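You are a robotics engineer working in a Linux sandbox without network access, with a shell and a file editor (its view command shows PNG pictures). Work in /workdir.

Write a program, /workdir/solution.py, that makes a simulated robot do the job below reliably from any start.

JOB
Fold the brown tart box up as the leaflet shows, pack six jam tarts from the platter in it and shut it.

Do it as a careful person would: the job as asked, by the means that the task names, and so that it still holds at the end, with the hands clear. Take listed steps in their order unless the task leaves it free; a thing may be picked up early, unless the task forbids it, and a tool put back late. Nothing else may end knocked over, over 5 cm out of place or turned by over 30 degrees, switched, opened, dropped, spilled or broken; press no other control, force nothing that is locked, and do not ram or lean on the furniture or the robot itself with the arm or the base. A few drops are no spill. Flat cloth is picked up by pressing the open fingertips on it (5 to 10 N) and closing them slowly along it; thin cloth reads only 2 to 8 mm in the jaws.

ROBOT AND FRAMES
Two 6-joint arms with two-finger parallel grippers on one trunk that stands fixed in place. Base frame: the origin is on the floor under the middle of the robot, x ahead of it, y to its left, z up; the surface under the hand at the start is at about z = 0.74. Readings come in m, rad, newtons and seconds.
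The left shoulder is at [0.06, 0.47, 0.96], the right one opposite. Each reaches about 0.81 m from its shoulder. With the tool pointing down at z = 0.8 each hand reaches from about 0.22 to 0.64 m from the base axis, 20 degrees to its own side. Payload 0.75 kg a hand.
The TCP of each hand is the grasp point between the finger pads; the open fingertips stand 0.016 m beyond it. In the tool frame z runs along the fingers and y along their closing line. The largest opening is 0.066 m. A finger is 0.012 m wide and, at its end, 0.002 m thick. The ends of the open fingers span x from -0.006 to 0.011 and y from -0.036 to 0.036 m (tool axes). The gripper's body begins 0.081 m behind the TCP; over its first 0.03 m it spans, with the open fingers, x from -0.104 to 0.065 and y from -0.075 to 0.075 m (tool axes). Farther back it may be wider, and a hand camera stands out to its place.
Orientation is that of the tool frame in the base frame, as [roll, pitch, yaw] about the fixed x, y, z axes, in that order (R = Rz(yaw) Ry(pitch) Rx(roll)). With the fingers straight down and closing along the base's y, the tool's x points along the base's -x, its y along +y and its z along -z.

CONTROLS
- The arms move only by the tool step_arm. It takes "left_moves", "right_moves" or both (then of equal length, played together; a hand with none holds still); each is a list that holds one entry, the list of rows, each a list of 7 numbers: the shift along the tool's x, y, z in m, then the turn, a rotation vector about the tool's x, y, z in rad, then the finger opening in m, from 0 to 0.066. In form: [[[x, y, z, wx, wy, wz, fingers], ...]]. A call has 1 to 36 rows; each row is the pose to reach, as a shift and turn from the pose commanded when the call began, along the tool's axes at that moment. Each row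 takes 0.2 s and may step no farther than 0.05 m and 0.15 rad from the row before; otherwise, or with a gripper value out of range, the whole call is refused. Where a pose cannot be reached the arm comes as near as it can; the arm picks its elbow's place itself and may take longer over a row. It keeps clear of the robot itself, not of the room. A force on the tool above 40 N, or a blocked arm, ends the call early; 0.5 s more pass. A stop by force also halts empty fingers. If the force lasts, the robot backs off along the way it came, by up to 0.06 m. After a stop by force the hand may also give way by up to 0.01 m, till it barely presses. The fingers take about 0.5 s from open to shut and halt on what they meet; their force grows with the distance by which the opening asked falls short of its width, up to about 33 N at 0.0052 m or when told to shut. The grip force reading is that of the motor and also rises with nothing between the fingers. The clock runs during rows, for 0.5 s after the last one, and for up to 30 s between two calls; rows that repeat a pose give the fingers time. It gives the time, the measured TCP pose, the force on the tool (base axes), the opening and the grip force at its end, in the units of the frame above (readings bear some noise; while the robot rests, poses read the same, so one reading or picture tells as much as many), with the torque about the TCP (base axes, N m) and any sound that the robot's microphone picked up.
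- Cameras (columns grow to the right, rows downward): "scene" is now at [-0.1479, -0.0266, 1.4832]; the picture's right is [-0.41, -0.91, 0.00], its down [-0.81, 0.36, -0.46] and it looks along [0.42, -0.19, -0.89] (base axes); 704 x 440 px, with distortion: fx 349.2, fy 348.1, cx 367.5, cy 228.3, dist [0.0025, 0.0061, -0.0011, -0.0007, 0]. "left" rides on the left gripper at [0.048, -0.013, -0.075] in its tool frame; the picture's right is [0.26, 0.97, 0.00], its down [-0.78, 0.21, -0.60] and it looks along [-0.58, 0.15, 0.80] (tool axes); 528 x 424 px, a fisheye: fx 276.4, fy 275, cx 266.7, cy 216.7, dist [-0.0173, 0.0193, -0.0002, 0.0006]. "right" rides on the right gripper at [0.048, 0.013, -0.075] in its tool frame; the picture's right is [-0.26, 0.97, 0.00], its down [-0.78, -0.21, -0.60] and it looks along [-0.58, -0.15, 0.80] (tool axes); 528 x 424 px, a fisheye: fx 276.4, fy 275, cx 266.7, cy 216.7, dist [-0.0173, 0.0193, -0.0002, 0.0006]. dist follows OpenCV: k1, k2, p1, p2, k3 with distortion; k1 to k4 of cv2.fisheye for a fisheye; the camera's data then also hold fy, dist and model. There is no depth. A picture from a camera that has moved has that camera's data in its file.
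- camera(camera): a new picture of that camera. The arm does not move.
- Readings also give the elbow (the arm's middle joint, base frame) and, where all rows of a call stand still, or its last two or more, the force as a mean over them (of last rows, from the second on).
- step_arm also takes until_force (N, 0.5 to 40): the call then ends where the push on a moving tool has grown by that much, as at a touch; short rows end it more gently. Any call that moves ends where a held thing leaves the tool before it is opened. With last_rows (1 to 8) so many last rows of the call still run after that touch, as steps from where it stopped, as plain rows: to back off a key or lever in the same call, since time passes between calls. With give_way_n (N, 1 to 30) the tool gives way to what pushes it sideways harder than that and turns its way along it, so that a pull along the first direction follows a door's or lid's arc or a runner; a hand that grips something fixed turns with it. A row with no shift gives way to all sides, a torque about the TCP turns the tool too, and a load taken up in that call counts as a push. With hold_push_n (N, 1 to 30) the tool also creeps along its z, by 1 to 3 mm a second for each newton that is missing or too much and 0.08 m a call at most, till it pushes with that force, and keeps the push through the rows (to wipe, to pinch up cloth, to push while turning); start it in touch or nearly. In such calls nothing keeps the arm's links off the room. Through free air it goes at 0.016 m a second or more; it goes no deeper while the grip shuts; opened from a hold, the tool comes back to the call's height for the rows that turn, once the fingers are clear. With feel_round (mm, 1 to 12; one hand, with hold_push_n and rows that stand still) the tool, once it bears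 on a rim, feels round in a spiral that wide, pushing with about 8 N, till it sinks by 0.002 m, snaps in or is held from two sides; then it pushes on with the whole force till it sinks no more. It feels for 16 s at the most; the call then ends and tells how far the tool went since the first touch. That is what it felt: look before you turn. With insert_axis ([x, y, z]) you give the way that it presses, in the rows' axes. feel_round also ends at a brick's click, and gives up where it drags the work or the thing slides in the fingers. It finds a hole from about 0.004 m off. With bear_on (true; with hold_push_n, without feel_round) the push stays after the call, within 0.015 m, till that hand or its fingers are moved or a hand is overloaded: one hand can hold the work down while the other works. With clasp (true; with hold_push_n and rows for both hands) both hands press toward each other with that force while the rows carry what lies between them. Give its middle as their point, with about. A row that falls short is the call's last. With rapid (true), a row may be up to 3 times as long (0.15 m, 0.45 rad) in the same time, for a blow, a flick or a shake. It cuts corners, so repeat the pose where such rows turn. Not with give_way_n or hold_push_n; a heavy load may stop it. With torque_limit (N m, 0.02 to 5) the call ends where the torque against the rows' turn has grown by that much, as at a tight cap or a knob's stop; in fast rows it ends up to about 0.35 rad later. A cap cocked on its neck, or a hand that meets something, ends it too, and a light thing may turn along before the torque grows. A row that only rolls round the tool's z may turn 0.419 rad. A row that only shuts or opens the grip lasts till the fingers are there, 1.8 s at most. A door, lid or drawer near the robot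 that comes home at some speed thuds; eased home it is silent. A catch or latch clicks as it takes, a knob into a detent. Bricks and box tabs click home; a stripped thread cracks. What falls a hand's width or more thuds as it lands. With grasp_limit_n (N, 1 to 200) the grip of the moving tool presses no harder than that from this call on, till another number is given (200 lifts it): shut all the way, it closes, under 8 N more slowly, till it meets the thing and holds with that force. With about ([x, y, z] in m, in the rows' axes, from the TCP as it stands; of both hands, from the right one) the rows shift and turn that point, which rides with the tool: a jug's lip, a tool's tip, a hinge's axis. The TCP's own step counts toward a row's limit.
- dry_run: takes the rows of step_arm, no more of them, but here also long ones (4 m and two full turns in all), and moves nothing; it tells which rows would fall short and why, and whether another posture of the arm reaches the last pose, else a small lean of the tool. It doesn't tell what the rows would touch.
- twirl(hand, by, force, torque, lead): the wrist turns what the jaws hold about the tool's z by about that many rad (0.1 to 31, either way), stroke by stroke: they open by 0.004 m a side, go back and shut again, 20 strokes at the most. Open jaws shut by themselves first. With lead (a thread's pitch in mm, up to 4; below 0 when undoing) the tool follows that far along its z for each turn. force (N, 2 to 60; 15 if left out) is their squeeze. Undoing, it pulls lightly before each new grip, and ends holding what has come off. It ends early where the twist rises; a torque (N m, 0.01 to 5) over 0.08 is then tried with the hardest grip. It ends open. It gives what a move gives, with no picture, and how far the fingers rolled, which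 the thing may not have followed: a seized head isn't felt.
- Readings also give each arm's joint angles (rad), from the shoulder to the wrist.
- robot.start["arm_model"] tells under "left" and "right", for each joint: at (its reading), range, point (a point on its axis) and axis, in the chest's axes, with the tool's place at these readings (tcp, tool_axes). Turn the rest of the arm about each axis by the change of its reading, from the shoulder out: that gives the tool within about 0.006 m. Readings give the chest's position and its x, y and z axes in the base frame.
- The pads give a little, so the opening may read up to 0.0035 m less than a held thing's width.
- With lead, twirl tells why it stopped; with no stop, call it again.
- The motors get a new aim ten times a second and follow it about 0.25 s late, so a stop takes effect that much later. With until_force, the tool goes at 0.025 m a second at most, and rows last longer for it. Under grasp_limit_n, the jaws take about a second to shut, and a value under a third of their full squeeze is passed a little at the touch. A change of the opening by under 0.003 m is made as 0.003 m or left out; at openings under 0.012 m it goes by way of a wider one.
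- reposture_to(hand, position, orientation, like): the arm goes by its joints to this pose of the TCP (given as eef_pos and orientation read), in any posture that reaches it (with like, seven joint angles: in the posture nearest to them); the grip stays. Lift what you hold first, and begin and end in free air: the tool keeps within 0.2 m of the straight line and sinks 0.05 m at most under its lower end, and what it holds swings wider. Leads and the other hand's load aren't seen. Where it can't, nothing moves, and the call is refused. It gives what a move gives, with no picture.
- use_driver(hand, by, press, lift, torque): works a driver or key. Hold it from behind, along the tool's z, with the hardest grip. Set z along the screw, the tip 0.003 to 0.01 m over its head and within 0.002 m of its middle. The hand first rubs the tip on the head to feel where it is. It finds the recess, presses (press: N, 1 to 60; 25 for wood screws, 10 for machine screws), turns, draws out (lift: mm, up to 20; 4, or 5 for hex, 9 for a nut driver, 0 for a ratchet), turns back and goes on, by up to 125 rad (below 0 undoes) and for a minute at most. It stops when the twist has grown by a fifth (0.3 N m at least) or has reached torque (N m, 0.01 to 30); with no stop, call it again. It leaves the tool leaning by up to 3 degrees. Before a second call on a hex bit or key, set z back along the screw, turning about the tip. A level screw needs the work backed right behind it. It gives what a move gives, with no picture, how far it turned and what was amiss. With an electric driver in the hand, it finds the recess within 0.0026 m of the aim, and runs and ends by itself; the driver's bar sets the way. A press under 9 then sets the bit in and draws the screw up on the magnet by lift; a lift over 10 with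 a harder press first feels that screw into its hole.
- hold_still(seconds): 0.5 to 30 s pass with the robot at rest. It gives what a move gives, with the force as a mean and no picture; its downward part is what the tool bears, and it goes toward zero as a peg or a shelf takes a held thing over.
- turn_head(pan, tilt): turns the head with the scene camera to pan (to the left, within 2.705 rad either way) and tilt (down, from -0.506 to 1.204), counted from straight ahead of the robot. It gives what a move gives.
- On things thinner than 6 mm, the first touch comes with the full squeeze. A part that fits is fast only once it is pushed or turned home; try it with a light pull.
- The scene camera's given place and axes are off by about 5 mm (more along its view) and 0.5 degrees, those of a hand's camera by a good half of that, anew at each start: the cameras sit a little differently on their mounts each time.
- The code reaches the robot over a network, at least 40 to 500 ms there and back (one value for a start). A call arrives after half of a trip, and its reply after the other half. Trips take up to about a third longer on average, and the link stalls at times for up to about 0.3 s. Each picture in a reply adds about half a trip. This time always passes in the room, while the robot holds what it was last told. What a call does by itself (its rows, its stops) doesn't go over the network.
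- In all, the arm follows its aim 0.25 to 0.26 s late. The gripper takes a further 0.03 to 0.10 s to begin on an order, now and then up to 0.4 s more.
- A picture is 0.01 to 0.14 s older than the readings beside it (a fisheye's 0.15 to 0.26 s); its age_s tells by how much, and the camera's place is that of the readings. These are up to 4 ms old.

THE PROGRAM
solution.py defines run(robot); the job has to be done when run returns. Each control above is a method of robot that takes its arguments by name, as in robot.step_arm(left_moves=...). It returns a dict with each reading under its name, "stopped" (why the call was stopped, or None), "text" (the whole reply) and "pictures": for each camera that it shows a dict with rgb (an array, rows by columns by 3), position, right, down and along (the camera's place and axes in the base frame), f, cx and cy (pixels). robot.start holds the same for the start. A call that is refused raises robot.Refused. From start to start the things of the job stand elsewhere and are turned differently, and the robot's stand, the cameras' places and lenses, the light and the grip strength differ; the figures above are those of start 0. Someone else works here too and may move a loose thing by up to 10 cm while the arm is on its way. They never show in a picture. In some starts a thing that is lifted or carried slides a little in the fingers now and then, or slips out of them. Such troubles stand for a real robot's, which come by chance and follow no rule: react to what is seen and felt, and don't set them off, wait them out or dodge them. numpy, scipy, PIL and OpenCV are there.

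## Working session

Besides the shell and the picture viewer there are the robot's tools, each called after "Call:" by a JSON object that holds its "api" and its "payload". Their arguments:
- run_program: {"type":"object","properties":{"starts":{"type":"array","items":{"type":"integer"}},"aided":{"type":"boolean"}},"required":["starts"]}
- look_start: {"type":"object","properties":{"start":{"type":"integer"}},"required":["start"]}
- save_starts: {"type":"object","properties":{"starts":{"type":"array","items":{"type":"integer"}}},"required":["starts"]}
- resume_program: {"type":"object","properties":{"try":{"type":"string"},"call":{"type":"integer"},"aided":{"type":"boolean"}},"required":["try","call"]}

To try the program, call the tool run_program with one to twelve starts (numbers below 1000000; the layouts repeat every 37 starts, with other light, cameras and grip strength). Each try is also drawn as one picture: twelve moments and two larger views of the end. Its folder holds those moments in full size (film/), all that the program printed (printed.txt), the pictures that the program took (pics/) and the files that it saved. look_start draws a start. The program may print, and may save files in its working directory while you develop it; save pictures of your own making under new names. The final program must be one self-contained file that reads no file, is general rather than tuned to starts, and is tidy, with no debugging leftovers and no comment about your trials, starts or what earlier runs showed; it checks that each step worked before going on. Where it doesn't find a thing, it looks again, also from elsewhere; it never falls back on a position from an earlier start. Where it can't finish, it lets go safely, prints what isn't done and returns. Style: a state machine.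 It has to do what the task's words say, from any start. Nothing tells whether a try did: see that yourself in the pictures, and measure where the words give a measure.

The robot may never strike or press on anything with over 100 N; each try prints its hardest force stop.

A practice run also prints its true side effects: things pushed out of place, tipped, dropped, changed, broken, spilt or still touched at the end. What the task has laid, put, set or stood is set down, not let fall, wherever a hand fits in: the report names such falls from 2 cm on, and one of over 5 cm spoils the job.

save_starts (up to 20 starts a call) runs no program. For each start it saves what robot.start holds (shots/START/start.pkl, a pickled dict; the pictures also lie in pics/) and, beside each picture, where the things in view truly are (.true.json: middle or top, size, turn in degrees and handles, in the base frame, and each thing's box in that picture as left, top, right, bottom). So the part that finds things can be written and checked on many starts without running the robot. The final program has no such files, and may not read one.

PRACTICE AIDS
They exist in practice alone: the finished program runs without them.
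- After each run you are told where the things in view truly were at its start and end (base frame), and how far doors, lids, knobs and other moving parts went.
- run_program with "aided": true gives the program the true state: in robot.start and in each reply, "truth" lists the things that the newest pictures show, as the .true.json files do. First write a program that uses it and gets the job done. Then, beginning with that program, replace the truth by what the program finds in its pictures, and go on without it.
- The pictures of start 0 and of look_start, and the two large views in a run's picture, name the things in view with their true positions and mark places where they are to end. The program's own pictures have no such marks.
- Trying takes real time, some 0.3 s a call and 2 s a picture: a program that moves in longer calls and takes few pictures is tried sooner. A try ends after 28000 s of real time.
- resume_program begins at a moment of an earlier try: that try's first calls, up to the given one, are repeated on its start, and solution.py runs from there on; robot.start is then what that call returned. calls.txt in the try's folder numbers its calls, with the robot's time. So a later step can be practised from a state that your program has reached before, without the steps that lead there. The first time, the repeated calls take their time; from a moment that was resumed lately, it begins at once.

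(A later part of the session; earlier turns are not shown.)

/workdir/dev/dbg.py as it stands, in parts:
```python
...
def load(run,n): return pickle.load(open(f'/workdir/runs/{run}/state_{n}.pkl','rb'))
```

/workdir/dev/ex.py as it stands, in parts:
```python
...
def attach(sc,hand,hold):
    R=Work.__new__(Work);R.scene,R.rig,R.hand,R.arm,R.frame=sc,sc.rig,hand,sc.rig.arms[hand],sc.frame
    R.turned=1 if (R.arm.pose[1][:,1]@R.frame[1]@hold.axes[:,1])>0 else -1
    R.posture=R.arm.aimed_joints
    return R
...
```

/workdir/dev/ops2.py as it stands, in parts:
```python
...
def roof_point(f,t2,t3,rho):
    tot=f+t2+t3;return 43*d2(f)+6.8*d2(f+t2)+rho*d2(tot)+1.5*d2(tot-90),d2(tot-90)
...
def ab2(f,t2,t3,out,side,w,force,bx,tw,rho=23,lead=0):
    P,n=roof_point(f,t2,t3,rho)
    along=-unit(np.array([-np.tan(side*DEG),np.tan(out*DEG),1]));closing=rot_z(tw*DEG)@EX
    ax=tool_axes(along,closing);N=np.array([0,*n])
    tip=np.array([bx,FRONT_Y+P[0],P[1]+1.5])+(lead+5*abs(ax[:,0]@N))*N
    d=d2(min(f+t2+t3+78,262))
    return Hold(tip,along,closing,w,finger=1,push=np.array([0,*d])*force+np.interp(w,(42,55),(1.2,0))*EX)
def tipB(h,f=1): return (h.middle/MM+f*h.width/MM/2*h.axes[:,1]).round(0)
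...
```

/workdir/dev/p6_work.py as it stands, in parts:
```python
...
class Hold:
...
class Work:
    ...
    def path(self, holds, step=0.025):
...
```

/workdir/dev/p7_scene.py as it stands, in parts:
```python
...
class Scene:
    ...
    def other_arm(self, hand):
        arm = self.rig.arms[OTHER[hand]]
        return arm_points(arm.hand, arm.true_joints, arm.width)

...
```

```bash
cd /workdir/dev; cat ops2.py; cat feas.py; cat ../runs/107_start3/solution.py; cat ../runs/108_start3/solution.py
```

```text
from ops import *
WALL_Y=(FRONT_Y+FRONT_Y-6.8)/2
def front_hold(x,z,width,side=0,**o):
    return Hold((x,WALL_Y,z),rot(side*DEG*EY)@-EZ,EY,width,**o)
def tip_up(sc,most=85):
    op=front_hold(0,22,34);shut=front_hold(0,22,9.8,grip=0)
    def at(a): return shut.swung((0,BACK_Y,1.5),a*DEG*EX).moved(min(2,a/5)*EZ)
    w=Work(sc,'right',[op.drawn_back(70),op,at(most/2),at(most)])
    w.approach(op.drawn_back(70));w.do([op]+[shut]*4,rest=1);note(w,'grip',True)
    w.do([at(a) for a in steps(0,most/2,5)],rest=1);note(w,'half','scene')
    w.do([at(a) for a in steps(most/2,most,5)],rest=1);note(w,'most','scene')
    w.do([at(a) for a in steps(most,0,6)],rest=1);note(w,'down','scene')
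    w.do([op]*3+[op.drawn_back(70)],rest=2)
    guess(sc,'back',40,10);guess(sc,'lid',0,5);sc.estimate.loosen_box(.008,.03);sc.check_box('scene')
def on_panel(name,angles,point,along,closing,width,**o):
    r,t=panel_poses(HALF_CARD*EZ,np.eye(3),{k:v*DEG for k,v in angles.items()})[name]
    return Hold(t/MM+r@point,r@along,r@closing,width,**o)
def wing_hold(s,back,lid,angle,lean,width,out=0,r=27,depth=12,**o):
    name=('far' if s>0 else 'near')+' wing'
    along=np.array([-s*np.sin(lean*DEG),np.cos(lean*DEG),0])
    return on_panel(name,{'back':back,'lid':lid,name:angle},np.array([s*(WING_X+r),-322+depth,0])-out*along,along,EZ,width,**o)
def sweep2(sc,sx,sy,pin,path,back,rest):
    n=('far' if sx>0 else 'near')+(' front ear' if sy>0 else ' back ear')
    def H(s,**o): return corner_hold(sx,sy,*s,pin=pin,**o)
    w=Work(sc,'right',[H(path[0],z=80)]+[H(s) for s in path[::2]+path[-1:]])
    w.approach(H(path[0],z=80,push=0));w.arrive(H(path[0],z=8,push=0));note(w,'in',True)
    w.do([H(path[0],z=4,push=0),H(path[0])]+[H(s) for s in path],rest=2);note(w,'end',True)
    w.do([H(s) for s in back]+[H(back[-1],push=PIN/2),H(back[-1],z=6,push=0),H(back[-1],z=80,push=0)],rest=1)
    guess(sc,n,rest,8);sc.estimate.loosen_box(.005,.02);sc.check_box('right')
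def tip2(sc,s,most,y=50,lean=10):
    shut=side_hold(sc,s,y,lean,3,grip=0);op=side_hold(sc,s,y,lean,24)
    def at(a): return shut.swung((0,BACK_Y,1.5),a*DEG*EX).moved(min(2,a/5)*EZ)
    w=Work(sc,'right',[op.drawn_back(70),op,at(most/2),at(most)])
    w.approach(op.drawn_back(70));w.do([op]+[shut]*4,rest=1);note(w,'grip',True)
    w.do([at(a) for a in steps(0,most/2,5)],rest=1);note(w,'half','scene')
    w.do([at(a) for a in steps(most/2,most,5)],rest=1);note(w,'most','scene')
    w.do([at(a) for a in steps(most,0,6)],rest=1);note(w,'down','scene')
    w.do([op]*3+[op.drawn_back(70)],rest=2)
    guess(sc,'back',38,10);guess(sc,'lid',0,6);sc.estimate.loosen_box(.008,.03);sc.check_box('scene')
def pitch2(sc,s,end,most,push=16,lean=-15,y=76,r=17):
    y=end*y;piv=(0,FRONT_Y if end>0 else BACK_Y,1.5)
    shut=side_hold(sc,s,y,end*lean,3,r,grip=0);op=side_hold(sc,s,y,end*lean,24,r)
    def at(a): return shut.swung(piv,-end*a*DEG*EX).pushing(push*min(1,a/15))
    w=Work(sc,'right',[op.drawn_back(70),op,at(most/2),at(most)])
    w.approach(op.drawn_back(70));w.do([op]+[shut]*4,rest=1);note(w,'grip',True)
    w.do([at(a) for a in steps(0,most/3,5)],rest=1);note(w,'third',True)
    w.do([at(a) for a in steps(most/3,most*2/3,5)],rest=1);note(w,'2/3',True)
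    w.do([at(a) for a in steps(most*2/3,most,5)],rest=1);note(w,'most',True)
    w.do([at(a) for a in steps(most,0,6)],rest=1);note(w,'down',True)
    w.do([op]*3+[op.drawn_back(70)],rest=2)
    guess(sc,'front' if end>0 else 'back',25 if end>0 else 42,10);sc.estimate.loosen_box(.008,.03);sc.check_box('right')
def pitch3(sc,s,most,y=0,lean=8,r=17):
    shut=side_hold(sc,s,y,lean,3,r,grip=0);op=side_hold(sc,s,y,lean,24,r)
    def at(a): return shut.swung((0,BACK_Y,1.5),a*DEG*EX).moved(np.interp(a,(0,15,65,80),(0,3,3,0))*EZ).pushing(np.interp(a,(68,82),(0,22)))
    w=Work(sc,'right',[op.drawn_back(70),op,at(most/2),at(most)])
    w.approach(op.drawn_back(70));w.do([op]+[shut]*4,rest=1);note(w,'grip',True)
    w.do([at(a) for a in steps(0,most/3,5)],rest=1);note(w,'third','scene')
    w.do([at(a) for a in steps(most/3,most*2/3,5)],rest=1);note(w,'2/3','scene')
    w.do([at(a) for a in steps(most*2/3,most,5)],rest=1);note(w,'most','scene')
    w.do([at(a) for a in steps(most,0,6)],rest=1);note(w,'down','scene')
    w.do([op]*3+[op.drawn_back(70)],rest=2)
    guess(sc,'back',42,10);guess(sc,'lid',0,6);sc.estimate.loosen_box(.008,.03);sc.check_box('right')
def ear_hold(sc,s,end,lean,width,side=None,r=30,height=18,**o):
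    n='far' if s>0 else 'near';ear=n+(' front ear' if end>0 else ' back ear');e=sc.estimate
    A={n+' side':e.angle(n+' side')/DEG if side is None else side,ear:e.angle(ear)/DEG}
    return on_panel(ear,A,np.array([s*(SIDE_X+height),end*(EAR_Y+r),0]),np.array([-s*np.cos(lean*DEG),-end*np.sin(lean*DEG),0]),EZ,width,**o)
def pitch4(sc,s,most,lean):
    op=ear_hold(sc,s,1,lean,24);shut0=ear_hold(sc,s,1,lean,3,grip=0);shut=ear_hold(sc,s,1,lean,3,side=80,grip=0)
    def at(a): return shut.swung((0,BACK_Y,1.5),a*DEG*EX).moved(np.interp(a,(0,15,65,80),(0,2,2,0))*EZ).pushing(np.interp(a,(68,82),(0,16)))
    w=Work(sc,'right',[op.drawn_back(70),op,at(most/2),at(most)])
    w.approach(op.drawn_back(70));w.do([op]+[shut0]*4,rest=1);note(w,'grip',True)
    w.do([at(a) for a in steps(0,most/3,5)],rest=1);note(w,'third','scene')
    w.do([at(a) for a in steps(most/3,most*2/3,5)],rest=1);note(w,'2/3','scene')
    w.do([at(a) for a in steps(most*2/3,most,5)],rest=1);note(w,'most','scene')
    w.do([at(a) for a in steps(most,0,6)],rest=1);note(w,'down','scene')
    w.do([op]*3+[op.drawn_back(70)],rest=2)
    guess(sc,'back',42,10);guess(sc,'lid',0,6);sc.estimate.loosen_box(.008,.03);sc.check_box('right')
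def press_hold(z,push=0,x=-40,u=14,out=28,side=15):
    along=-unit(np.array([-np.tan(side*DEG),np.tan(out*DEG),1]))
    return Hold((x,FRONT_Y+u,z),along,EX,30,push=push)
def twist_wing(sc,s,lean,most,up,lid=None):
    e=sc.estimate;n=('far' if s>0 else 'near')+' wing'
    b,l,a0=[e.angle(k)/DEG for k in ('back','lid',n)];lid=l if lid is None else lid
    def G(b,l,a,**o): return wing_hold(s,b,l,a,lean,3,grip=0,**o)
    op=wing_hold(s,b,l,a0,lean,28)
    w=Work(sc,'right',[op.drawn_back(50),op]+[G(up,lid,a) for a in np.linspace(a0,most,6)])
    w.approach(op.drawn_back(50))
    b,l,a0=[e.angle(k)/DEG for k in ('back','lid',n)];op=wing_hold(s,b,l,a0,lean,28)
    w.arrive(op);note(w,'open',True)
    w.do([G(b,l,a0)]*4,rest=1);note(w,'grip',True)
    w.do([G(b+(up-b)*t,l+(lid-l)*t,a0) for t in np.linspace(0,1,9)[1:]],rest=1);note(w,'up',True)
    last=a0
    for m in (90,130,140,most):
        w.do([G(up,lid,a) for a in steps(last,m,6)],rest=1);note(w,str(m),True);last=m
    w.do([G(up,lid,a) for a in steps(most,80,7)],rest=1);note(w,'80',True)
    w.do([G(up+(b-up)*t,lid+(l-lid)*t,80) for t in np.linspace(0,1,9)[1:]])
    op=wing_hold(s,b,l,80,lean,28)
    w.do([op]*3+[op.drawn_back(50)],rest=2)
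    guess(sc,n,80,6);guess(sc,'back',b,6);guess(sc,'lid',l,6);sc.check_box('right')
def now(sc): return {k:sc.estimate.angle(k)/DEG for k in FOLDS}
def between(A,B,size=6):
    n=max(1,int(np.ceil(sum(abs(B[k]-A[k]) for k in B)/size)))
    return [{**A,**{k:A[k]+(B[k]-A[k])*i/n for k in B}} for i in range(1,n+1)]
def vee_hold(sc,s,side,angle,extra=0,r=34,d=34,height=26):
    n='far' if s>0 else 'near'
    P=panel_poses(HALF_CARD*EZ,np.eye(3),{n+' side':side*DEG,n+' back ear':angle*DEG})
    def at(name,y): return P[name][1]/MM+P[name][0]@[s*(SIDE_X+height),y,-1.5]
    a,b=at(n+' side',-EAR_Y+d),at(n+' back ear',-EAR_Y-r)
    up=P[n+' side'][0]@[s,0,0];apex=at(n+' side',-EAR_Y);c=unit(b-a)
    across=cross(up,c);across*=np.sign(across@(apex-a))
    return Hold((a+b)/2+10*across,-up,c,min(66,np.linalg.norm(b-a)+extra))
def squeeze_ear(sc,s,most=163):
    n='far' if s>0 else 'near';e=sc.estimate
    def H(a,x=0): return vee_hold(sc,s,min(85,now(sc)[n+' side']+11),a,x)
    a0=now(sc)[n+' back ear']
    w=Work(sc,'right',[H(a0,12).drawn_back(55),H(a0,12),H(120),H(most)])
    w.approach(H(a0,12).drawn_back(55));a0=now(sc)[n+' back ear'];w.arrive(H(a0,12));note(w,'in',True)
    w.do([H(a,-2) for a in steps(a0,115,5)],rest=1);note(w,'115',True)
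    w.do([H(a,np.interp(a,(140,most),(-2,0))) for a in steps(115,most,5)],rest=2);note(w,'most',True)
    w.do([H(a) for a in steps(most,85,8)]+[H(85,14),H(85,14).drawn_back(55)],rest=1)
    guess(sc,n+' back ear',88,5);guess(sc,n+' side',now(sc)[n+' side'],3);e.loosen_box(.005,.02);sc.check_box('right')
def fold_held(sc,panel,point,along,keys,show=True):
    def G(A,width=3,grip=0): return on_panel(panel,A,np.array(point,float),np.array(along,float),EZ,width,grip=grip)
    def plan(A):
        out=[]
        for k in keys: out.append(between(A,k));A=out[-1][-1]
        return out
    A=now(sc);op=G(A,28,28)
    w=Work(sc,'right',[op.drawn_back(50),op]+[G(B) for leg in plan(A) for B in leg[::-4][::-1]])
    w.approach(op.drawn_back(50));A=now(sc);op=G(A,28,28)
    w.arrive(op);note(w,'open',True)
    w.do([G(A)]*4,rest=1);note(w,'grip',True)
    for leg,k in zip(plan(A),keys):
        w.do([G(B) for B in leg],rest=1);note(w,str(k),True)
    B=leg[-1];op=G(B,28,28)
    w.do([op]*3+[op.drawn_back(50)],rest=2)
    for k in set().union(*keys): guess(sc,k,B[k],7)
    sc.estimate.loosen_box(.004,.015);sc.check_box('right')
def twist(sc,s,lean=10,most=130,up=45):
    n=('far' if s>0 else 'near')+' wing';b=now(sc)['back']
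    fold_held(sc,n,(s*(WING_X+26),-310,0),(-s*np.sin(lean*DEG),np.cos(lean*DEG),0),[{'back':up},{n:70},{n:most},{n:70},{'back':b}])
def press_over2(sc,seam,length,angle,most,rho=25,inset=40):
    P=np.array([-inset,3.])
    def at(a,push=PIN,z=3.5,extra=0):
        tip=rho*d2(a)+1.5*d2(a-90)+[0,1.5]-P
        lean=np.degrees(np.arctan2(tip[1],tip[0]));lean=min(lean,np.interp(a,(70,120),(4,36)))
        E=length*d2(a)+1.5*d2(a-90)+[0,1.5]-P
        wd=E@d2(lean) if a<90+lean else tip@d2(lean)
        return seam.hold(-inset,z,lean,min(66,wd+extra),push=push)
    w=Work(sc,'right',[at(angle,0,75,9),at(angle,extra=9),at(120),at(most)])
    w.approach(at(angle,0,75,9));w.arrive(at(angle,0,8,9));note(w,'in',True)
    w.do([at(angle,0,4,9)]+[at(angle,extra=9)]*2+[at(a) for a in steps(angle,125,5)],rest=1);note(w,'125',True)
    w.do([at(a) for a in steps(125,most,4)],rest=2);note(w,'most',True)
    w.do([at(a) for a in steps(most,85,7)]+[at(85,PIN/2,extra=9),at(85,0,6,9),at(85,0,75,9)],rest=1)
def lean_pin(x,y,z,az,lean,push=0,width=30):
    d=np.array([-np.sin(az*DEG),np.cos(az*DEG),0])
    return Hold((x,y,z),-(np.cos(lean*DEG)*EZ+np.sin(lean*DEG)*d),cross(d,EZ),width,push=push)
def left_pin(sc,x=-30,y=70,az=15,lean=30,z=3.5):
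    H=lambda zz,p=0: lean_pin(x,y,zz,az,lean,p)
    L=Work(sc,'left',[H(z).drawn_back(80),H(z)],(-1,))
    L.approach(H(z).drawn_back(80),look=False);L.do([H(z+12),H(z+2)]+[H(z,PIN)]*3,rest=1);note(L,'pin')
    return L,H
def left_unpin(L,H,z=3.5): L.do([H(z,PIN/2),H(z+5),H(z).drawn_back(90)],rest=1)
def tip_pin(x,y,z,az,lean,push=0,width=8):
    d=np.array([-np.sin(az*DEG),np.cos(az*DEG),0])
    return Hold((x,y,z),-(np.cos(lean*DEG)*EZ+np.sin(lean*DEG)*d),d,width,finger=1,push=push)
def left_pin(sc,x=0,y=80,az=5,lean=24,z=3.5,ways=(1,-1)):
    H=lambda zz,p=0: tip_pin(x,y,zz,az,lean,p)
    L=Work(sc,'left',[H(z).drawn_back(80),H(z)],ways)
    L.approach(H(z).drawn_back(80),look=False);L.do([H(z+12),H(z+2)]+[H(z,PIN)]*3,rest=1);note(L,'pin')
    return L,H
def vee(s,a,extra=0): return vee_hold(None,s,88,a,extra)
def squeeze_ear(sc,s,most=165):
    n='far' if s>0 else 'near';e=sc.estimate
    def entry():
        A=now(sc);return vee(s,A[n+' back ear'],6).moved((s*(43.5*np.cos(A[n+' side']*DEG)+7),-8,0)),A[n+' back ear']
    first,a0=entry()
    w=Work(sc,'right',[first.drawn_back(55),first,vee(s,a0),vee(s,120),vee(s,most)])
    w.approach(first.drawn_back(55));first,a0=entry();w.arrive(first);note(w,'in',True)
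    w.do([first.moved((-s*10,0,0))]+[vee(s,a,-2) for a in steps(a0,115,5)],rest=1);note(w,'115',True)
    w.do([vee(s,a,np.interp(a,(140,most),(-2,0))) for a in steps(115,most,5)],rest=2);note(w,'most',True)
    w.do([vee(s,a) for a in steps(most,85,8)]+[first,first.drawn_back(55)],rest=1)
    guess(sc,n+' back ear',88,5);guess(sc,n+' side',now(sc)[n+' side'],4);sc.check_box('right')
def left_pin(sc,x=10,y=93,az=28,lean=28,z=3.5,ways=(1,-1)):
    H=lambda zz,p=0: lean_pin(x,y,zz,az,lean,p,10)
    L=Work(sc,'left',[H(z).drawn_back(80),H(z)],ways)
    L.approach(H(z).drawn_back(80),look=False);L.do([H(z).drawn_back(14),H(z+2)]+[H(z,PIN)]*3,rest=1);note(L,'pin')
    return L,H
def crease_top(sc,x=-10,out=10,most=50,inset=10):
    seam=Seam(x,FRONT_Y,EY)
    def H(f,lean,w,gap=0,push=0,grip=None):
        p=(43-inset)*d2(f)+(2+gap)*d2(f+90)
        return seam.hold(p[0],p[1]+1.5,lean,w,push=push,grip=grip)
    def first(gap):
        f=now(sc)['front'];rel=(f+out)*DEG
        return H(f,-out,min(66,(48.1+inset)*np.cos(rel)+3*np.sin(rel)+9),gap)
    w=Work(sc,'right',[first(0).drawn_back(55),first(0),H(0,0,13),H(0,most,4)])
    w.approach(first(0).drawn_back(55));f=now(sc)['front'];w.arrive(first(1));note(w,'start',True)
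    w0=first(0).width/MM
    w.do([H(f,-out,a) for a in steps(w0,28,6)],rest=1);note(w,'bent',True)
    w.do([H(f*(1-t),-out*(1-t),28-13*t) for t in np.linspace(0,1,6)[1:]]+[H(0,0,15,push=PIN)]*2,rest=1);note(w,'pinned',True)
    w.do([H(0,a,np.interp(a,(0,most),(15,5)),push=PIN) for a in steps(0,most,5)],rest=1);note(w,'most',True)
    w.do([H(0,a,np.interp(a,(0,most),(30,5)),push=PIN) for a in steps(most,0,7)]+[H(0,0,34,push=PIN/2),H(0,0,40,4),H(0,0,40,90)],rest=1)
    guess(sc,'front',15,5);guess(sc,'top',70,15);guess(sc,'inner',5,12);sc.estimate.loosen_box(.006,.02);sc.check_box('right')
def left_pin(sc,x=10,y=130,z=3.5,ways=(1,-1),least=15,reach=.56):
    f=sc.frame;v=(shoulder('left')-f[0])@f[1]-np.array([x,y,0])*MM
    az=np.degrees(np.arctan2(-v[0],v[1]));lean=max(least,np.degrees(np.arcsin((np.hypot(*v[:2])-reach)/.216)))
    H=lambda zz,p=0: lean_pin(x,y,zz,az,lean,p,10)
    print('pin az %.0f lean %.0f'%(az,lean))
    L=Work(sc,'left',[H(z).drawn_back(80),H(z)],ways)
    L.approach(H(z).drawn_back(80),look=False);L.do([H(z).drawn_back(14),H(z+2)]+[H(z,PIN)]*3,rest=1);note(L,'pin')
    return L,H
def things3(sc):
    sc.things={'platter':Block([.529,.113,.745],rot_z(-3*DEG),(.085,.135,.005))}
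    for i,c in enumerate([(.574,.112),(.579,.198),(.566,.021),(.492,.207),(.487,.114),(.483,.03)]): sc.things[i]=Block([*c,.7605],np.eye(3),(.025,.025,.0105))
def crease_top(sc,x=-10,out=12,most=48,inset=14):
    seam=Seam(x,FRONT_Y,EY)
    def H(f,lean,w,gap=0,push=0,grip=None):
        p=(43-inset)*d2(f)+(2+gap)*d2(f+90)
        return seam.hold(p[0],p[1]+1.5,lean,w,push=push,grip=grip)
    def span():
        rel=(now(sc)['front']+out)*DEG
        return (48.1+inset)*np.cos(rel)+3*np.sin(rel)
    def first(gap): return H(now(sc)['front'],-out,min(66,span()+9),gap)
    w=Work(sc,'right',[first(0).drawn_back(55),first(0),H(0,0,13),H(0,most,4)])
    w.approach(first(0).drawn_back(55));f=now(sc)['front'];w.arrive(first(1));note(w,'start %.1f'%span(),True)
    s=span()
    w.do([H(f,-out,s-1)]*2+[H(f*(1-t),-out*(1-t),s-1-6*t,push=10*t) for t in np.linspace(0,1,7)[1:]]+[H(0,0,s-7,push=PIN)]*2,7,rest=1);note(w,'pinned',True)
    held=w.width
    w.do([H(0,a,held-a*.1,push=PIN,grip=held-10) for a in steps(0,20,4)],6,rest=1);note(w,'rolled',True);held=w.width
    w.do([H(0,20*(1-t),held+(17-held)*t,push=PIN) for t in np.linspace(0,1,9)[1:]],rest=1);note(w,'closed',True)
    w.do([H(0,a,np.interp(a,(0,most),(17,8)),push=PIN) for a in steps(0,most,5)],rest=1);note(w,'most',True)
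    w.do([H(0,a,np.interp(a,(0,most),(34,8)),push=PIN) for a in steps(most,0,7)]+[H(0,0,38,push=PIN/2),H(0,0,44,4),H(0,0,44,90)],rest=1)
    guess(sc,'front',10,5);guess(sc,'top',65,15);guess(sc,'inner',5,12);sc.estimate.loosen_box(.006,.02);sc.check_box('right')
def front_raise(sc):
    f=now(sc)['front']
    R=[raise_hold(a,np.interp(a,(50,90),(42,38)),40,r=np.interp(a,(50,90),(43.5,39))) for a in steps(max(f,14),88,7)]
    first=raise_hold(14,42,40,force=0).moved((0,24,10))
    K=[(8,38,40,40,2,1),(18,20,40,44,0,8),(7,12,30,36,0,7),(1.5,11,28,24,0,5),(1.5,11,4,9.8,0,5)]
    plan=[first.moved(50*EZ),first]+R[::3]+[C(k) for k in K]
    held=hold_side(sc)
    w=Work(sc,'left',plan)
    w.approach(first.moved(50*EZ));w.arrive(first);note(w,'start',True)
    w.do([raise_hold(14,42,40,force=0).moved((0,12,1))]+R[:4],10,rest=1);note(w,'42',True)
    w.do(R[4:],10,rest=1);note(w,'raised',True);save(sc)
    return held,w
def front_raise(sc):
    def RH(a): return raise_hold(a,np.interp(a,(20,70),(44,51)),57,r=np.interp(a,(10,50,90),(40,40,39)))
    R=[RH(a) for a in steps(8,88,7)]
    low=lambda u,z,push=0: straddle((u,z-1.5),44,57,1,(0,-push))
    first=low(68,12)
    K=[(8,38,40,40,2,1),(18,20,40,44,0,8),(7,12,30,36,0,7),(1.5,11,28,24,0,5),(1.5,11,4,9.8,0,5)]
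    plan=[first.moved(50*EZ),first]+R[::3]+[C(k) for k in K]
    held=hold_side(sc)
    w=Work(sc,'left',plan)
    w.approach(first.moved(50*EZ));w.arrive(low(62,6));note(w,'start',True)
    w.do([low(56,2.5,3),low(48,2.5,3),low(40,2.5,3),low(40,2.5,3)],10,rest=1);note(w,'under %s'%w.fingertip(1).round(1),True)
    w.do(R[:4],10,rest=1);note(w,'36',True)
    w.do(R[4:],10,rest=1);note(w,'raised',True);save(sc)
    return held,w
def front_raise(sc):
    def RH(a): return raise_hold(a,np.interp(a,(20,80),(44,58)),57,r=41,force=np.interp(a,(20,88),(3,5)))
    f=now(sc)['front']
    R=[RH(a) for a in steps(8,88,7)]
    low=lambda u,z,push=0: straddle((u,z-1.5),44,57,1,(0,-push))
    first=low(68,14)
    K=[(8,38,58,40,2,1),(18,20,40,44,0,8),(7,12,30,36,0,7),(1.5,11,28,24,0,5),(1.5,11,4,9.8,0,5)]
    plan=[first.moved(50*EZ),first]+R[::3]+[C(k) for k in K]
    held=hold_side(sc)
    w=Work(sc,'left',plan)
    w.approach(first.moved(50*EZ));w.arrive(low(64,7));note(w,'start %s'%w.fingertip(1).round(1),True)
    w.do([low(56,4),low(48,4),low(40,4),low(40,4)],10,rest=1);note(w,'under %s'%w.fingertip(1).round(1),True)
    w.do(R[:4],10,rest=1);note(w,'36',True)
    w.do(R[4:],10,rest=1);note(w,'raised %s'%w.fingertip(1).round(1),True);save(sc)
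    return held,w
def roof_point(f,t2,t3,rho):
    tot=f+t2+t3;return 43*d2(f)+6.8*d2(f+t2)+rho*d2(tot)+1.5*d2(tot-90),d2(tot-90)
def ab_hold(f,t2,t3,out,side,gap,force,rho=22,lead=0,w=60,tw=10):
    P,n=roof_point(f,t2,t3,rho)
    along=-unit(np.array([-np.tan(side*DEG),np.tan(out*DEG),1]));closing=rot_z(tw*DEG)@EX
    ax=tool_axes(along,closing);N=np.array([0,*n])
    tip=np.array([-98-gap+w*ax[0,1],FRONT_Y+P[0],P[1]+1.5])+(lead+5*abs(ax[:,0]@N))*N
    d=d2(min(f+t2+t3+90,262))
    return Hold(tip,along,closing,w,finger=1,push=np.array([0,*d])*force)
def raise_only(sc):
    def RH(a): return raise_hold(a,44,4,r=41,force=np.interp(a,(20,88),(3,6)))
    R=[RH(a) for a in steps(8,94,7)]
    low=lambda u,z,push=0: straddle((u,z-1.5),44,4,1,(0,-push))
    first=low(68,14)
    w=Work(sc,'left',[first.moved(50*EZ),first]+R[::3])
    w.approach(first.moved(50*EZ));w.arrive(low(64,7));note(w,'start %s'%w.fingertip(1).round(1),True)
    w.do([low(56,4),low(48,4),low(40,4),low(40,4)]+R,10,rest=1);note(w,'raised %s'%w.fingertip(1).round(1),True)
    w.do([raise_hold(a,44,4,r=41,force=0) for a in steps(94,40,10)]+[low(60,40),low(70,90)],rest=1)
    guess(sc,'front',42,5)
def raise_only(sc):
    def RH(a): return raise_hold(a,44,4,r=41,force=np.interp(a,(20,88),(3,6)))
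    R=[RH(a) for a in steps(8,94,7)]
    low=lambda u,z,push=0: straddle((u,z-1.5),44,4,1,(0,-push))
    first=low(80,14)
    w=Work(sc,'left',[first.drawn_back(50),first]+R[::3])
    w.approach(first.drawn_back(50));w.do([first]);w.arrive(low(70,7));note(w,'start %s'%w.fingertip(1).round(1),True)
    w.do([low(60,4),low(50,4),low(40,4),low(40,4)],10,rest=1);note(w,'under %s'%w.fingertip(1).round(1),True)
    w.do(R,10,rest=1);note(w,'raised %s'%w.fingertip(1).round(1),True)
    w.do([raise_hold(a,44,4,r=41,force=0) for a in steps(94,40,10)]+[low(60,30),low(90,70)],rest=1)
    guess(sc,'front',42,5)
def hold_side(sc,y=-35,lean=18,s=-1):
    op=wall_hold(s*(SIDE_X+6),y,14,lean,32);up=wall_hold(s*SIDE_X,y,14,lean,3,grip=0)
    r=Work(sc,'right',[op.drawn_back(70),op,up])
    r.approach(op.drawn_back(70),look=False);r.do([op,wall_hold(s*(SIDE_X+3),y,14,lean,14),up,up,up,up,up.pushing(PIN),up.pushing(PIN)],rest=1);note(r,'held')
    guess(sc,'near side' if s<0 else 'far side',90,2)
    return r,up,op
def raise_only(sc,x=35):
    def at(P,force): return Hold((x,FRONT_Y+P[0],P[1]+1.5),-unit(np.array([-.3,1,1])),rot(-45*DEG*EX)@EY,4,finger=1,push=np.array([0,*force],float))
    def RH(a,force=1): return at(41*d2(a)+1.5*d2(a-90),force*np.interp(a,(20,88),(3,7))*d2(a+90))
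    R=[RH(a) for a in steps(8,95,7)]
    low=lambda u,z: at((u,z-1.5),(0,0))
    first=low(80,16)
    w=Work(sc,'left',[first.drawn_back(50),first]+R[::3])
    w.approach(first.drawn_back(50));w.do([first]);w.arrive(low(70,8));note(w,'start %s'%w.fingertip(1).round(1))
    w.do([low(60,5),low(50,5),low(40,5),low(40,5)],10,rest=1);note(w,'under %s'%w.fingertip(1).round(1),True)
    w.do(R,10,rest=1);note(w,'raised %s'%w.fingertip(1).round(1),True)
    w.do([RH(a,0) for a in steps(95,40,10)]+[low(60,30),low(90,70)],rest=1)
    guess(sc,'front',42,5)
def wall_at(s,angle,y,lean,width,r=13,**o):
    up=np.cos(angle*DEG)*s*EX+np.sin(angle*DEG)*EZ
    return Hold(np.array([s*SIDE_X,y,1.5])+r*up,-(np.cos(lean*DEG)*up+np.sin(lean*DEG)*EY),cross(up,EY),width,**o)
def hold_far(sc,y=-35,lean=-18,push=36):
    a=now(sc)['far side']+4
    H=lambda ang,p=push: wall_at(1,ang,y,lean,3,grip=0,push=p)
    op=wall_at(1,a,y,lean,26)
    r=Work(sc,'right',[op.drawn_back(70),op,H(91)])
    r.approach(op.drawn_back(70),look=False);r.arrive(op);r.do([H(a,0)]*4+[H(a)]*2,rest=2);note(r,'held')
    return r,H,op,a
def ab2(f,t2,t3,out,side,w,force,bx,tw,rho=23,lead=0):
    P,n=roof_point(f,t2,t3,rho)
    along=-unit(np.array([-np.tan(side*DEG),np.tan(out*DEG),1]));closing=rot_z(tw*DEG)@EX
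    ax=tool_axes(along,closing);N=np.array([0,*n])
    tip=np.array([bx,FRONT_Y+P[0],P[1]+1.5])+(lead+5*abs(ax[:,0]@N))*N
    d=d2(min(f+t2+t3+78,262))
    return Hold(tip,along,closing,w,finger=1,push=np.array([0,*d])*force+np.interp(w,(42,55),(1.2,0))*EX)
def tipB(h,f=1): return (h.middle/MM+f*h.width/MM/2*h.axes[:,1]).round(0)
def tuck(t2,t3,gap,force=0,x=48,rho=29,lean=7,lift=0,grip=None):
    P,n=roof_point(90,t2,t3,rho)
    w=(1.5+gap-P[0])*np.cos(lean*DEG)+(43-P[1])*np.sin(max(lean-4,0)*DEG)
    return Seam(x,FRONT_Y,EY).hold(P[0],P[1]+1.5+lift,lean,w,push=np.array([0,0,-force],float),grip=grip)
from ops2 import *
class FakeE:
    def __init__(s,A): s.A=A
    def angle(s,k): return s.A.get(k,0)*DEG
class FakeS:
    def __init__(s,A): s.estimate=FakeE(A)
S=FakeS({'near side':73,'far side':75,'near front ear':66,'far front ear':66,'near back ear':89,'far back ear':89})
def pitch_holds(s,lean,most=62):
    shut=side_hold(S,s,76,lean,3);op=side_hold(S,s,76,lean,24)
    at=lambda a: shut.swung((0,FRONT_Y,1.5),-a*DEG*EX)
    return [op.drawn_back(70),op,at(most/2),at(most)]
def back_holds(s,lean,most=92):
    op=ear_hold(S,s,1,lean,24);shut=ear_hold(S,s,1,lean,3,side=80)
    at=lambda a: shut.swung((0,BACK_Y,1.5),a*DEG*EX)
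    return [op.drawn_back(70),op,at(most/2),at(most)]
def show(name,hand,options,yaws=(-20,0,20),xs=np.arange(.33,.52,.03),ys=np.arange(-.34,-.07,.03),blocks=[SHOULDER_PLATE]):
    print(name)
    for x in xs[::-1]:
        row=''
        for yaw in yaws:
            for y in ys[::-1]:
                f=table_frame((x,y),yaw*DEG);c='.'
                for i,H in enumerate(options):
                    if best_posture(hand,H,f,blocks): c=str(i);break
                row+=c
            row+='  '
        print('  %.2f'%x,row)
import sys;sys.path.insert(0,'/workdir/dev')
from ops2 import *
def run(robot):
    sc=restore(robot,'101_start3',251);r=sc.rig.robot;e=sc.estimate;use_truth()
    guess(sc,'top',1,1);guess(sc,'inner',57,2);sc.check_box('right')
    R,H,op,a0=hold_far(sc)
    K=[(15,1,57,37,10,66,0,-66,2),(19,3,75,33,16,66,2,-66,6),(32,5,84,26,26,66,3.5,-66,13),(60,6,87,16,34,66,4,-65,18),(61,6,87,16,36,42,4,-62,18),(90,6,88,16,34,42,5,-62,18),(90,12,102,17,31,41,7,-62,20),(90,25,108,17,26,40,8,-62,20)]
    first=ab2(*K[0],lead=12)
    w=Work(sc,'left',[first.drawn_back(55),first]+[ab2(*k) for k in K])
    w.approach(first.drawn_back(55));w.arrive(first);note(w,'start');save(sc)
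    for i,(a,b) in enumerate(zip(K,K[1:])):
        if i==3: R.do([H(t) for t in steps(a0,91,5)],rest=1)
        w.do([ab2(*k) for k in [a]+mix(a,b,4)],rest=1);note(w,'%s B %s want %s'%(b[:3],w.fingertip(1).round(0),tipB(ab2(*b))),True);save(sc)
    note(w,'scene','scene');save(sc)
import sys;sys.path.insert(0,'/workdir/dev')
from ops2 import *
def run(robot):
    sc=restore(robot,'107_start3',279);r=sc.rig.robot;e=sc.estimate;use_truth()
    K=[(15,1,57,37,10,66,0,-66,2),(19,3,75,33,16,66,2,-66,6),(32,5,84,26,26,66,3.5,-66,13),(60,6,87,16,34,66,4,-65,18),(61,6,87,16,36,42,4,-62,18),(90,6,88,16,34,42,5,-62,18),(90,12,102,17,31,41,7,-62,20),(90,25,108,17,26,40,8,-62,20)]
    w=attach(sc,'left',ab2(*K[-1]));H=lambda ang,p=36: wall_at(1,ang,-35,-18,3,grip=0,push=p);R=attach(sc,'right',H(91));op=wall_at(1,84,-35,-18,26)
    for k in [(90,25,108,17,26,32,8,-64,20),(90,30,108,17,24,32,11,-64,20)]:
        w.do([ab2(*k)]*3,rest=1);note(w,'B %s want %s'%(w.fingertip(1).round(0),tipB(ab2(*k))),True)
    save(sc)
    R.do([H(90,18),H(90,0)]+[op]*3+[op.drawn_back(70)],rest=1);note(R,'let go',True)
    T=[(20,107,7,0),(24,107,0,5),(45,107,0,7),(65,106,0,8),(80,100,0,8),(90,90,0,8)]
    t=Work(sc,'right',[tuck(*T[0],lift=70)]+[tuck(*k) for k in T])
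    t.approach(tuck(*T[0],lift=70));t.arrive(tuck(*T[0],lift=8));note(t,'over',True);save(sc)
    for a,b in zip(T,T[1:]):
        t.do([tuck(*k) for k in [a]+mix(a,b,4)],rest=1);note(t,'%s want %s'%(b[:2],tipB(tuck(*b),-1)),True)
    save(sc)
```

```bash
cd /workdir; ls runs/107_start3 runs/107_start3/pics | head -70; tail -30 runs/107_start3/printed.txt; cat dev/mont.py dev/lib.py dev/base.py
```

```text
runs/107_start3:
calls.txt
film
film.png
pics
printed.txt
rec_252_scene.pkl
rec_253_right.pkl
rec_260_scene.pkl
rec_261_left.pkl
solution.py
state_263.pkl
state_265.pkl
state_267.pkl
state_269.pkl
state_272.pkl
state_274.pkl
state_276.pkl
state_278.pkl
state_279.pkl

runs/107_start3/pics:
298_right.json
298_right.png
299_scene.json
299_scene.png
300_right.json
300_right.png
307_scene.json
307_scene.png
308_left.json
308_left.png
312_left.json
312_left.png
314_left.json
314_left.png
316_left.json
316_left.png
319_left.json
319_left.png
321_left.json
321_left.png
323_left.json
323_left.png
325_left.json
325_left.png
326_scene.json
326_scene.png
   aided 253 near side=73.0 far side=71.4 near front ear=63.3 far front ear=66.7 near back ear=90.0 front=15.2 far back ear=88.2 inner=56.6 box=[0.408, -0.21] -4.0 tilt 0
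258 422s held in [101.3 -35.5  14.2] w 1.8 sq 32.8 F [-1. -0. 18.] 
   aided 261 far side=74.7 far back ear=88.2 near front ear=63.3 back=25.1 inner=56.6 top=1.2 far front ear=66.7 front=15.2 box=[0.408, -0.209] -5.0 tilt 0
263 431s start in [-131.8  166.7   25. ] w 66.0 sq 0.1 F [-2.  3.  1.] 
== saved  at call 263
265 433s (19, 3, 75) B [-67. 151.  40.] want [-66. 151.  42.] in [-130.4  137.6   30.8] w 66.0 sq 0.1 F [0. 4. 0.] far side=74.7 near front ear=63.3 far back ear=88.2 inner=58.6 top=1.2 front=23.1 back=25.1 far front ear=66.7 near side=72.9 box=[0.408, -0.209] -5.0 tilt 0
== saved  at call 265
267 435s (32, 5, 84) B [-67. 135.  49.] want [-66. 135.  50.] in [-126.3  111.2   32.2] w 66.0 sq 0.1 F [-1.  7.  1.] near front ear=63.3 far side=74.7 far back ear=88.2 inner=75.7 top=4.2 front=34.0 back=25.1 near side=72.9 far front ear=66.7 box=[0.408, -0.209] -5.0 tilt 0
== saved  at call 267
269 438s (60, 6, 87) B [-68. 107.  54.] want [-65. 106.  57.] in [-120.5   76.7   27.9] w 66.0 sq 0.1 F [-4.  8.  4.] near front ear=77.2 far side=74.7 far back ear=88.2 near side=68.6 inner=87.5 top=6.8 front=58.9 back=25.1 far front ear=78.7 box=[0.408, -0.209] -5.0 tilt 0
== saved  at call 269
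272 441s (61, 6, 87) B [-69. 103.  54.] want [-62. 105.  57.] in [-101.6   83.6   36.3] w 42.5 sq 0.9 F [-1. -3.  1.] near front ear=81.8 far side=90.1 far back ear=88.2 inner=89.3 top=7.7 near side=79.1 front=60.6 back=25.1 far front ear=87.8 box=[0.408, -0.21] -4.0 tilt 0
== saved  at call 272
274 444s (90, 6, 88) B [-67.  76.  54.] want [-62.  78.  54.] in [-100.7   56.5   36.9] w 42.5 sq 0.9 F [-5.  7.  5.] near front ear=90.5 far side=90.3 far back ear=88.2 near side=80.7 inner=87.8 top=7.2 front=90.3 back=25.1 far front ear=89.8 box=[0.408, -0.21] -4.0 tilt 0
== saved  at call 274
276 446s (90, 12, 102) B [-66.  73.  49.] want [-62.  77.  47.] in [-100.2   52.9   33.9] w 42.5 sq 1.2 F [ 1. -3.  6.] near front ear=88.8 far side=90.4 far back ear=88.2 near side=80.9 inner=102.9 top=9.1 front=86.7 back=25.1 far front ear=89.4 box=[0.408, -0.21] -4.0 tilt 0
== saved  at call 276
278 448s (90, 25, 108) B [-67.  70.  47.] want [-62.  78.  39.] in [-100.3   52.7   35.2] w 39.5 sq 0.4 F [-2.  2.  8.] near front ear=88.9 far side=90.5 far back ear=88.2 near side=81.6 inner=106.4 top=9.1 front=87.0 back=25.1 far front ear=89.4 box=[0.408, -0.21] -5.0 tilt 0
== saved  at call 278
279 448s scene in [-100.3   52.7   35.2] w 39.5 sq 0.4 F [-2.  2.  8.] near front ear=88.9 far side=90.5 far back ear=88.2 near side=81.7 inner=106.8 top=9.1 front=87.1 back=25.1 box=[0.408, -0.21] -5.0 tilt 0
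== saved  at call 279
import sys,glob
from PIL import Image, ImageDraw
def mont(files,cols=3,scale=1.0,out='/tmp/m.png'):
    ims=[Image.open(f).convert('RGB') for f in files]
    w=int(max(i.width for i in ims)*scale);h=int(max(i.height for i in ims)*scale)
    W=Image.new('RGB',(w*cols,h*((len(ims)+cols-1)//cols)))
    for k,(i,f) in enumerate(zip(ims,files)):
        i=i.resize((int(i.width*scale),int(i.height*scale)),Image.LANCZOS); ImageDraw.Draw(i).text((3,3),f.split('/')[-1],fill=(255,255,0))
        W.paste(i,(w*(k%cols),h*(k//cols)))
    W.save(out)
if __name__=='__main__':
    mont(sys.argv[3:],int(sys.argv[1]),float(sys.argv[2]))
import glob,pickle,json,sys,os
for _f in sorted(glob.glob('/workdir/dev/p[0-9]*_*.py')): exec(compile(open(_f).read(),_f,'exec'))
np.set_printoptions(precision=2,suppress=True,linewidth=200)
def rpy(o): return Rotation.from_euler('xyz',o).as_matrix()
def overlay(pic,s=2):
    im=cv2.resize(pic.rgb,None,fx=s,fy=s,interpolation=cv2.INTER_CUBIC)
    if hasattr(pic,'edges'):
        for u,m in zip(pic.edges['pixels'],pic.matched): cv2.circle(im,tuple(int(round(a)) for a in (u+.5)*s-.5),1,(0,0,255) if m else (255,0,0),-1)
    return im
def grid(ims,cols,out='/tmp/m.png'):
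    h=max(i.shape[0] for i in ims);w=max(i.shape[1] for i in ims);W=np.zeros((h*((len(ims)+cols-1)//cols),w*cols,3),np.uint8)
    for k,i in enumerate(ims): W[h*(k//cols):h*(k//cols)+i.shape[0],w*(k%cols):w*(k%cols)+i.shape[1]]=i
    cv2.imwrite(out,W[...,::-1])
import numpy as np, cv2, time, pickle, json
from scipy.spatial.transform import Rotation as Rot
np.set_printoptions(precision=4, suppress=True, linewidth=200)
def rpy(o): return Rot.from_euler('xyz', o).as_matrix()
def rv(v): return Rot.from_rotvec(v).as_matrix()
def torv(R): return Rot.from_matrix(R).as_rotvec()
def unit(v):
    v=np.asarray(v,float); return v/np.linalg.norm(v)
def frame(z,y):
    z=unit(z); y=np.asarray(y,float); y=unit(y-z*(y@z)); return np.column_stack([np.cross(y,z),y,z])
class Rig:
    def __init__(s,robot):
        s.r=robot; s.last=robot.start
        s.cmd={h:s.meas(h) for h in('left','right')}
        s.grip={h:robot.start[h+'_grip_width'] for h in('left','right')}
    def meas(s,h): return np.array(s.last[h+'_eef_pos'],float), rpy(s.last[h+'_orientation'])
    def go(s,v=0.04,w=0.12,hold=0,kw=None,**t):
        n=1
        for h,(p,R,g) in t.items():
            p0,R0=s.cmd[h]
            n=max(n,int(np.ceil(np.linalg.norm(np.array(p)-p0)/v)),int(np.ceil(np.linalg.norm(torv(R0.T@R))/w)))
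        a={}
        for h,(p,R,g) in t.items():
            p0,R0=s.cmd[h]; g=min(0.066,s.grip[h] if g is None else g)
            rows=[list(map(float,[*(R0.T@(np.array(p)-p0)*k/n),*(torv(R0.T@R)*k/n),g])) for k in range(1,n+1)]
            rows+= [rows[-1]]*hold
            a[h+'_moves']=[rows]; s.cmd[h]=(np.array(p,float),R); s.grip[h]=g
        s.last=s.r.step_arm(**a,**(kw or {}))
        return s.last
```

View /workdir/start0/pics/000_scene.png

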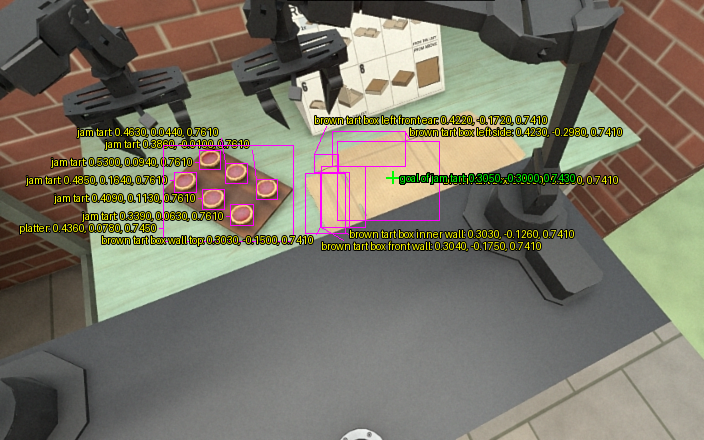

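```bash
cd /workdir/runs/107_start3; python ../../dev/mont.py 2 1.0 pics/326_scene.png pics/325_left.png pics/321_left.png pics/316_left.png; ls film
```

```text
00_413s.png
01_413s.png
02_414s.png
03_414s.png
04_414s.png
05_428s.png
06_428s.png
07_449s.png
08_449s.png
09_449s.png
10_449s.png
11_449s.png
```

View /tmp/m.png

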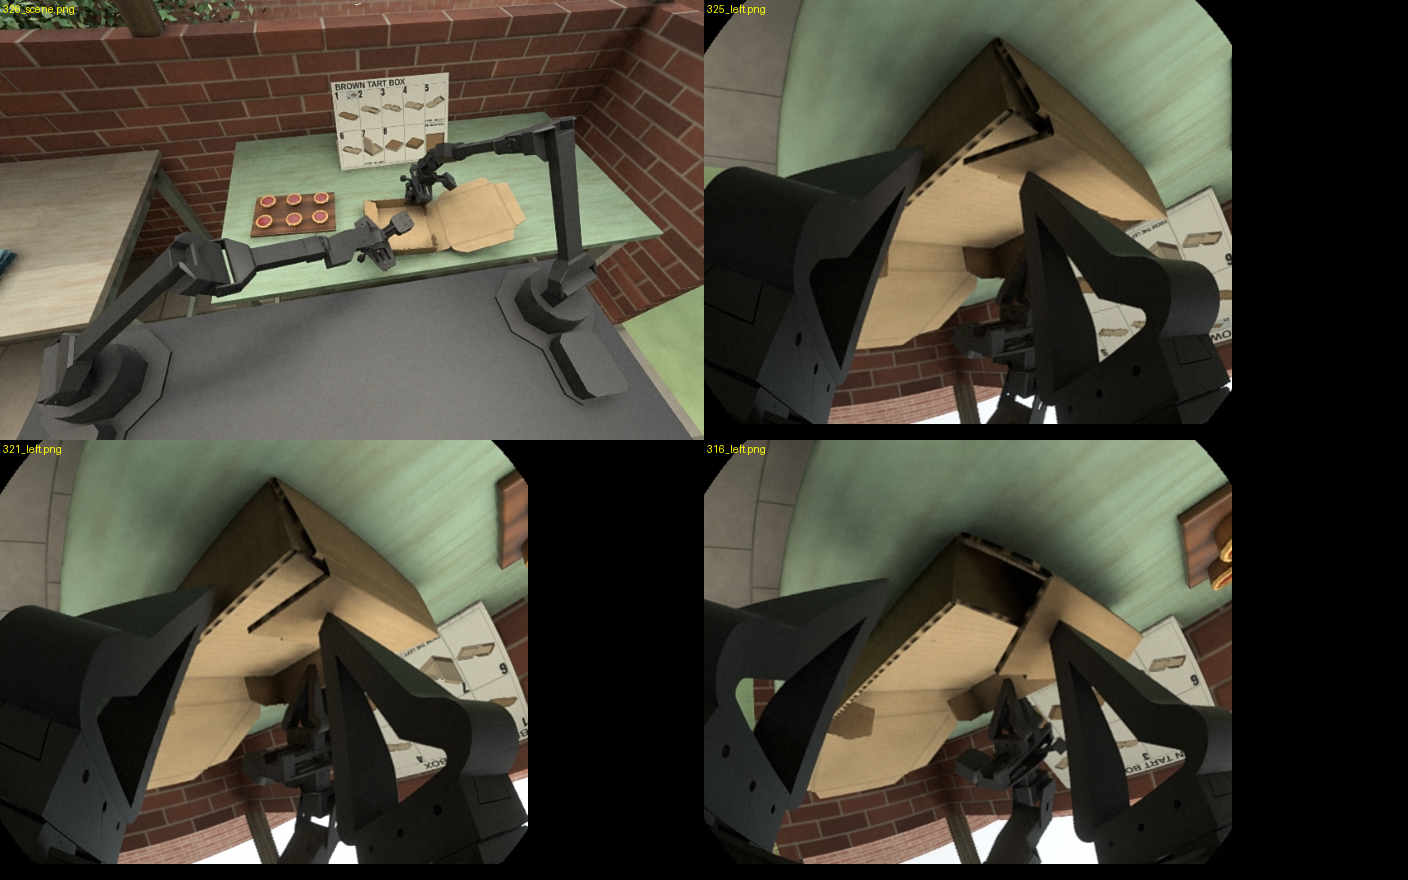

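```bash
cd /workdir/dev; cat > ops3.py <<'E'
from ops2 import *
KAB=[(15,1,57,37,10,66,0,-66,2),(19,3,75,33,16,66,2,-66,6),(32,5,84,26,26,66,3.5,-66,13),(60,6,87,16,34,66,4,-65,18),(61,6,87,16,36,42,4,-62,18),(90,6,88,16,34,42,5,-62,18),(90,9,105,17,28,41,7,-62,20)]
def ab3(f,t2,t3,out,side,w,force,bx,tw,rho=25):
    h=ab2(f,t2,t3,out,side,w,force,bx,tw,rho);h.push=np.array([0,-.14*force,-force]);return h
KTW=[(90,9,107,17,26,41,7,-62,20),(90,9,107,18,24,62,7,-62,15),(90,9,107,22,18,66,7,-62,-30),(90,9,107,26,14,66,7,-62,-90),(90,9,110,27,14,34,7,-62,-90)]
def tuck2(t2,t3,out,gap,force,rho=27,x=-62,side=14,grip=None):
    P,n=roof_point(90,t2,t3,rho)
    closing=-rot(-out*DEG*EX)@EY
    along=-(np.cos(side*DEG)*(rot(-out*DEG*EX)@EZ)-np.sin(side*DEG)*EX)
    return Hold((x,FRONT_Y+P[0],P[1]+1.5),along,closing,(1.5+gap-P[0])/np.cos(out*DEG),finger=1,grip=grip,push=np.array([0,0,-force],float))
KTU=[(9,110,27,4,7),(15,130,22,1,8),(30,135,12,0,8),(57,123,2,1,6)]
E
cat > /tmp/t.py <<'E'
import sys;sys.path.insert(0,'/workdir/dev')
from ops3 import *
sc=load('107_start3',279)
H=[ab2(*k) for k in KAB]+[ab3(*k) for k in KTW]+[tuck2(*k) for k in KTU]
why('left',H,sc.frame,sc.obstacles+[TABLE],sc.other_arm('left'))
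print(sc.rig.arms['left'].aimed_joints, attach(sc,'left',ab2(*KAB[-1])).turned)
for h in H: print(tipB(h),tipB(h,-1),round(h.width/MM,1))
E
python /tmp/t.py
```

```text
left 1 reach 0.605 q4 0.26..1.38 margin [ 1.77 -0.07  0.03  2.08  0.81  0.76] gaps [ 11.23  73.25 177.17 219.5  162.01 171.1  108.1   90.23  10.93] other 95
left 1 reach 0.605 q4 -1.38..-0.26 margin [ 1.77 -0.07  0.03 -0.82  0.45 -0.6 ] gaps [ 11.23  73.25 177.17 219.5  162.01 171.1  108.1   90.23  10.93] other 95
left -1 reach 0.608 q4 0.24..1.44 margin [ 1.77 -0.14 -0.1   2.01  0.75 -0.63] gaps [ 10.97  69.34 173.23 218.61 142.33 139.68 107.13  82.32  10.93] other 96
left -1 reach 0.608 q4 -1.44..-0.24 margin [ 1.77 -0.14 -0.1  -0.84  0.39  0.74] gaps [ 10.97  69.34 173.23 218.61 142.33 139.68 107.13  82.32  10.93] other 96
[ 1.23  1.02  0.91 -0.39  0.81  0.2 ] 1
[-66. 162.  35.] [-131.  155.   28.] 66.0
[-66. 151.  42.] [-130.  138.   32.] 66.0
[-66. 135.  50.] [-125.  111.   33.] 66.0
[-65. 106.  57.] [-117.   76.   30.] 66.0
[-62. 105.  57.] [-94.  85.  39.] 42.0
[-62.  78.  54.] [-95.  58.  37.] 42.0
[-62.  78.  47.] [-96.  59.  34.] 41.0
[-62.  76.  45.] [-97.  58.  34.] 41.0
[-62.  76.  45.] [-117.   53.   28.] 62.0
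[-62.  76.  44.] [-116.  102.   16.] 66.0
[-62.  77.  43.] [-55. 137.  15.] 66.0
[-62.  78.  41.] [-58. 108.  27.] 34.0
[-62.  76.  39.] [-62. 107.  24.] 34.7
[-62.  83.  30.] [-62. 104.  21.] 22.6
[-62.  90.  25.] [-62. 103.  22.] 13.6
[-62.  94.  21.] [-62. 104.  21.] 9.7
```

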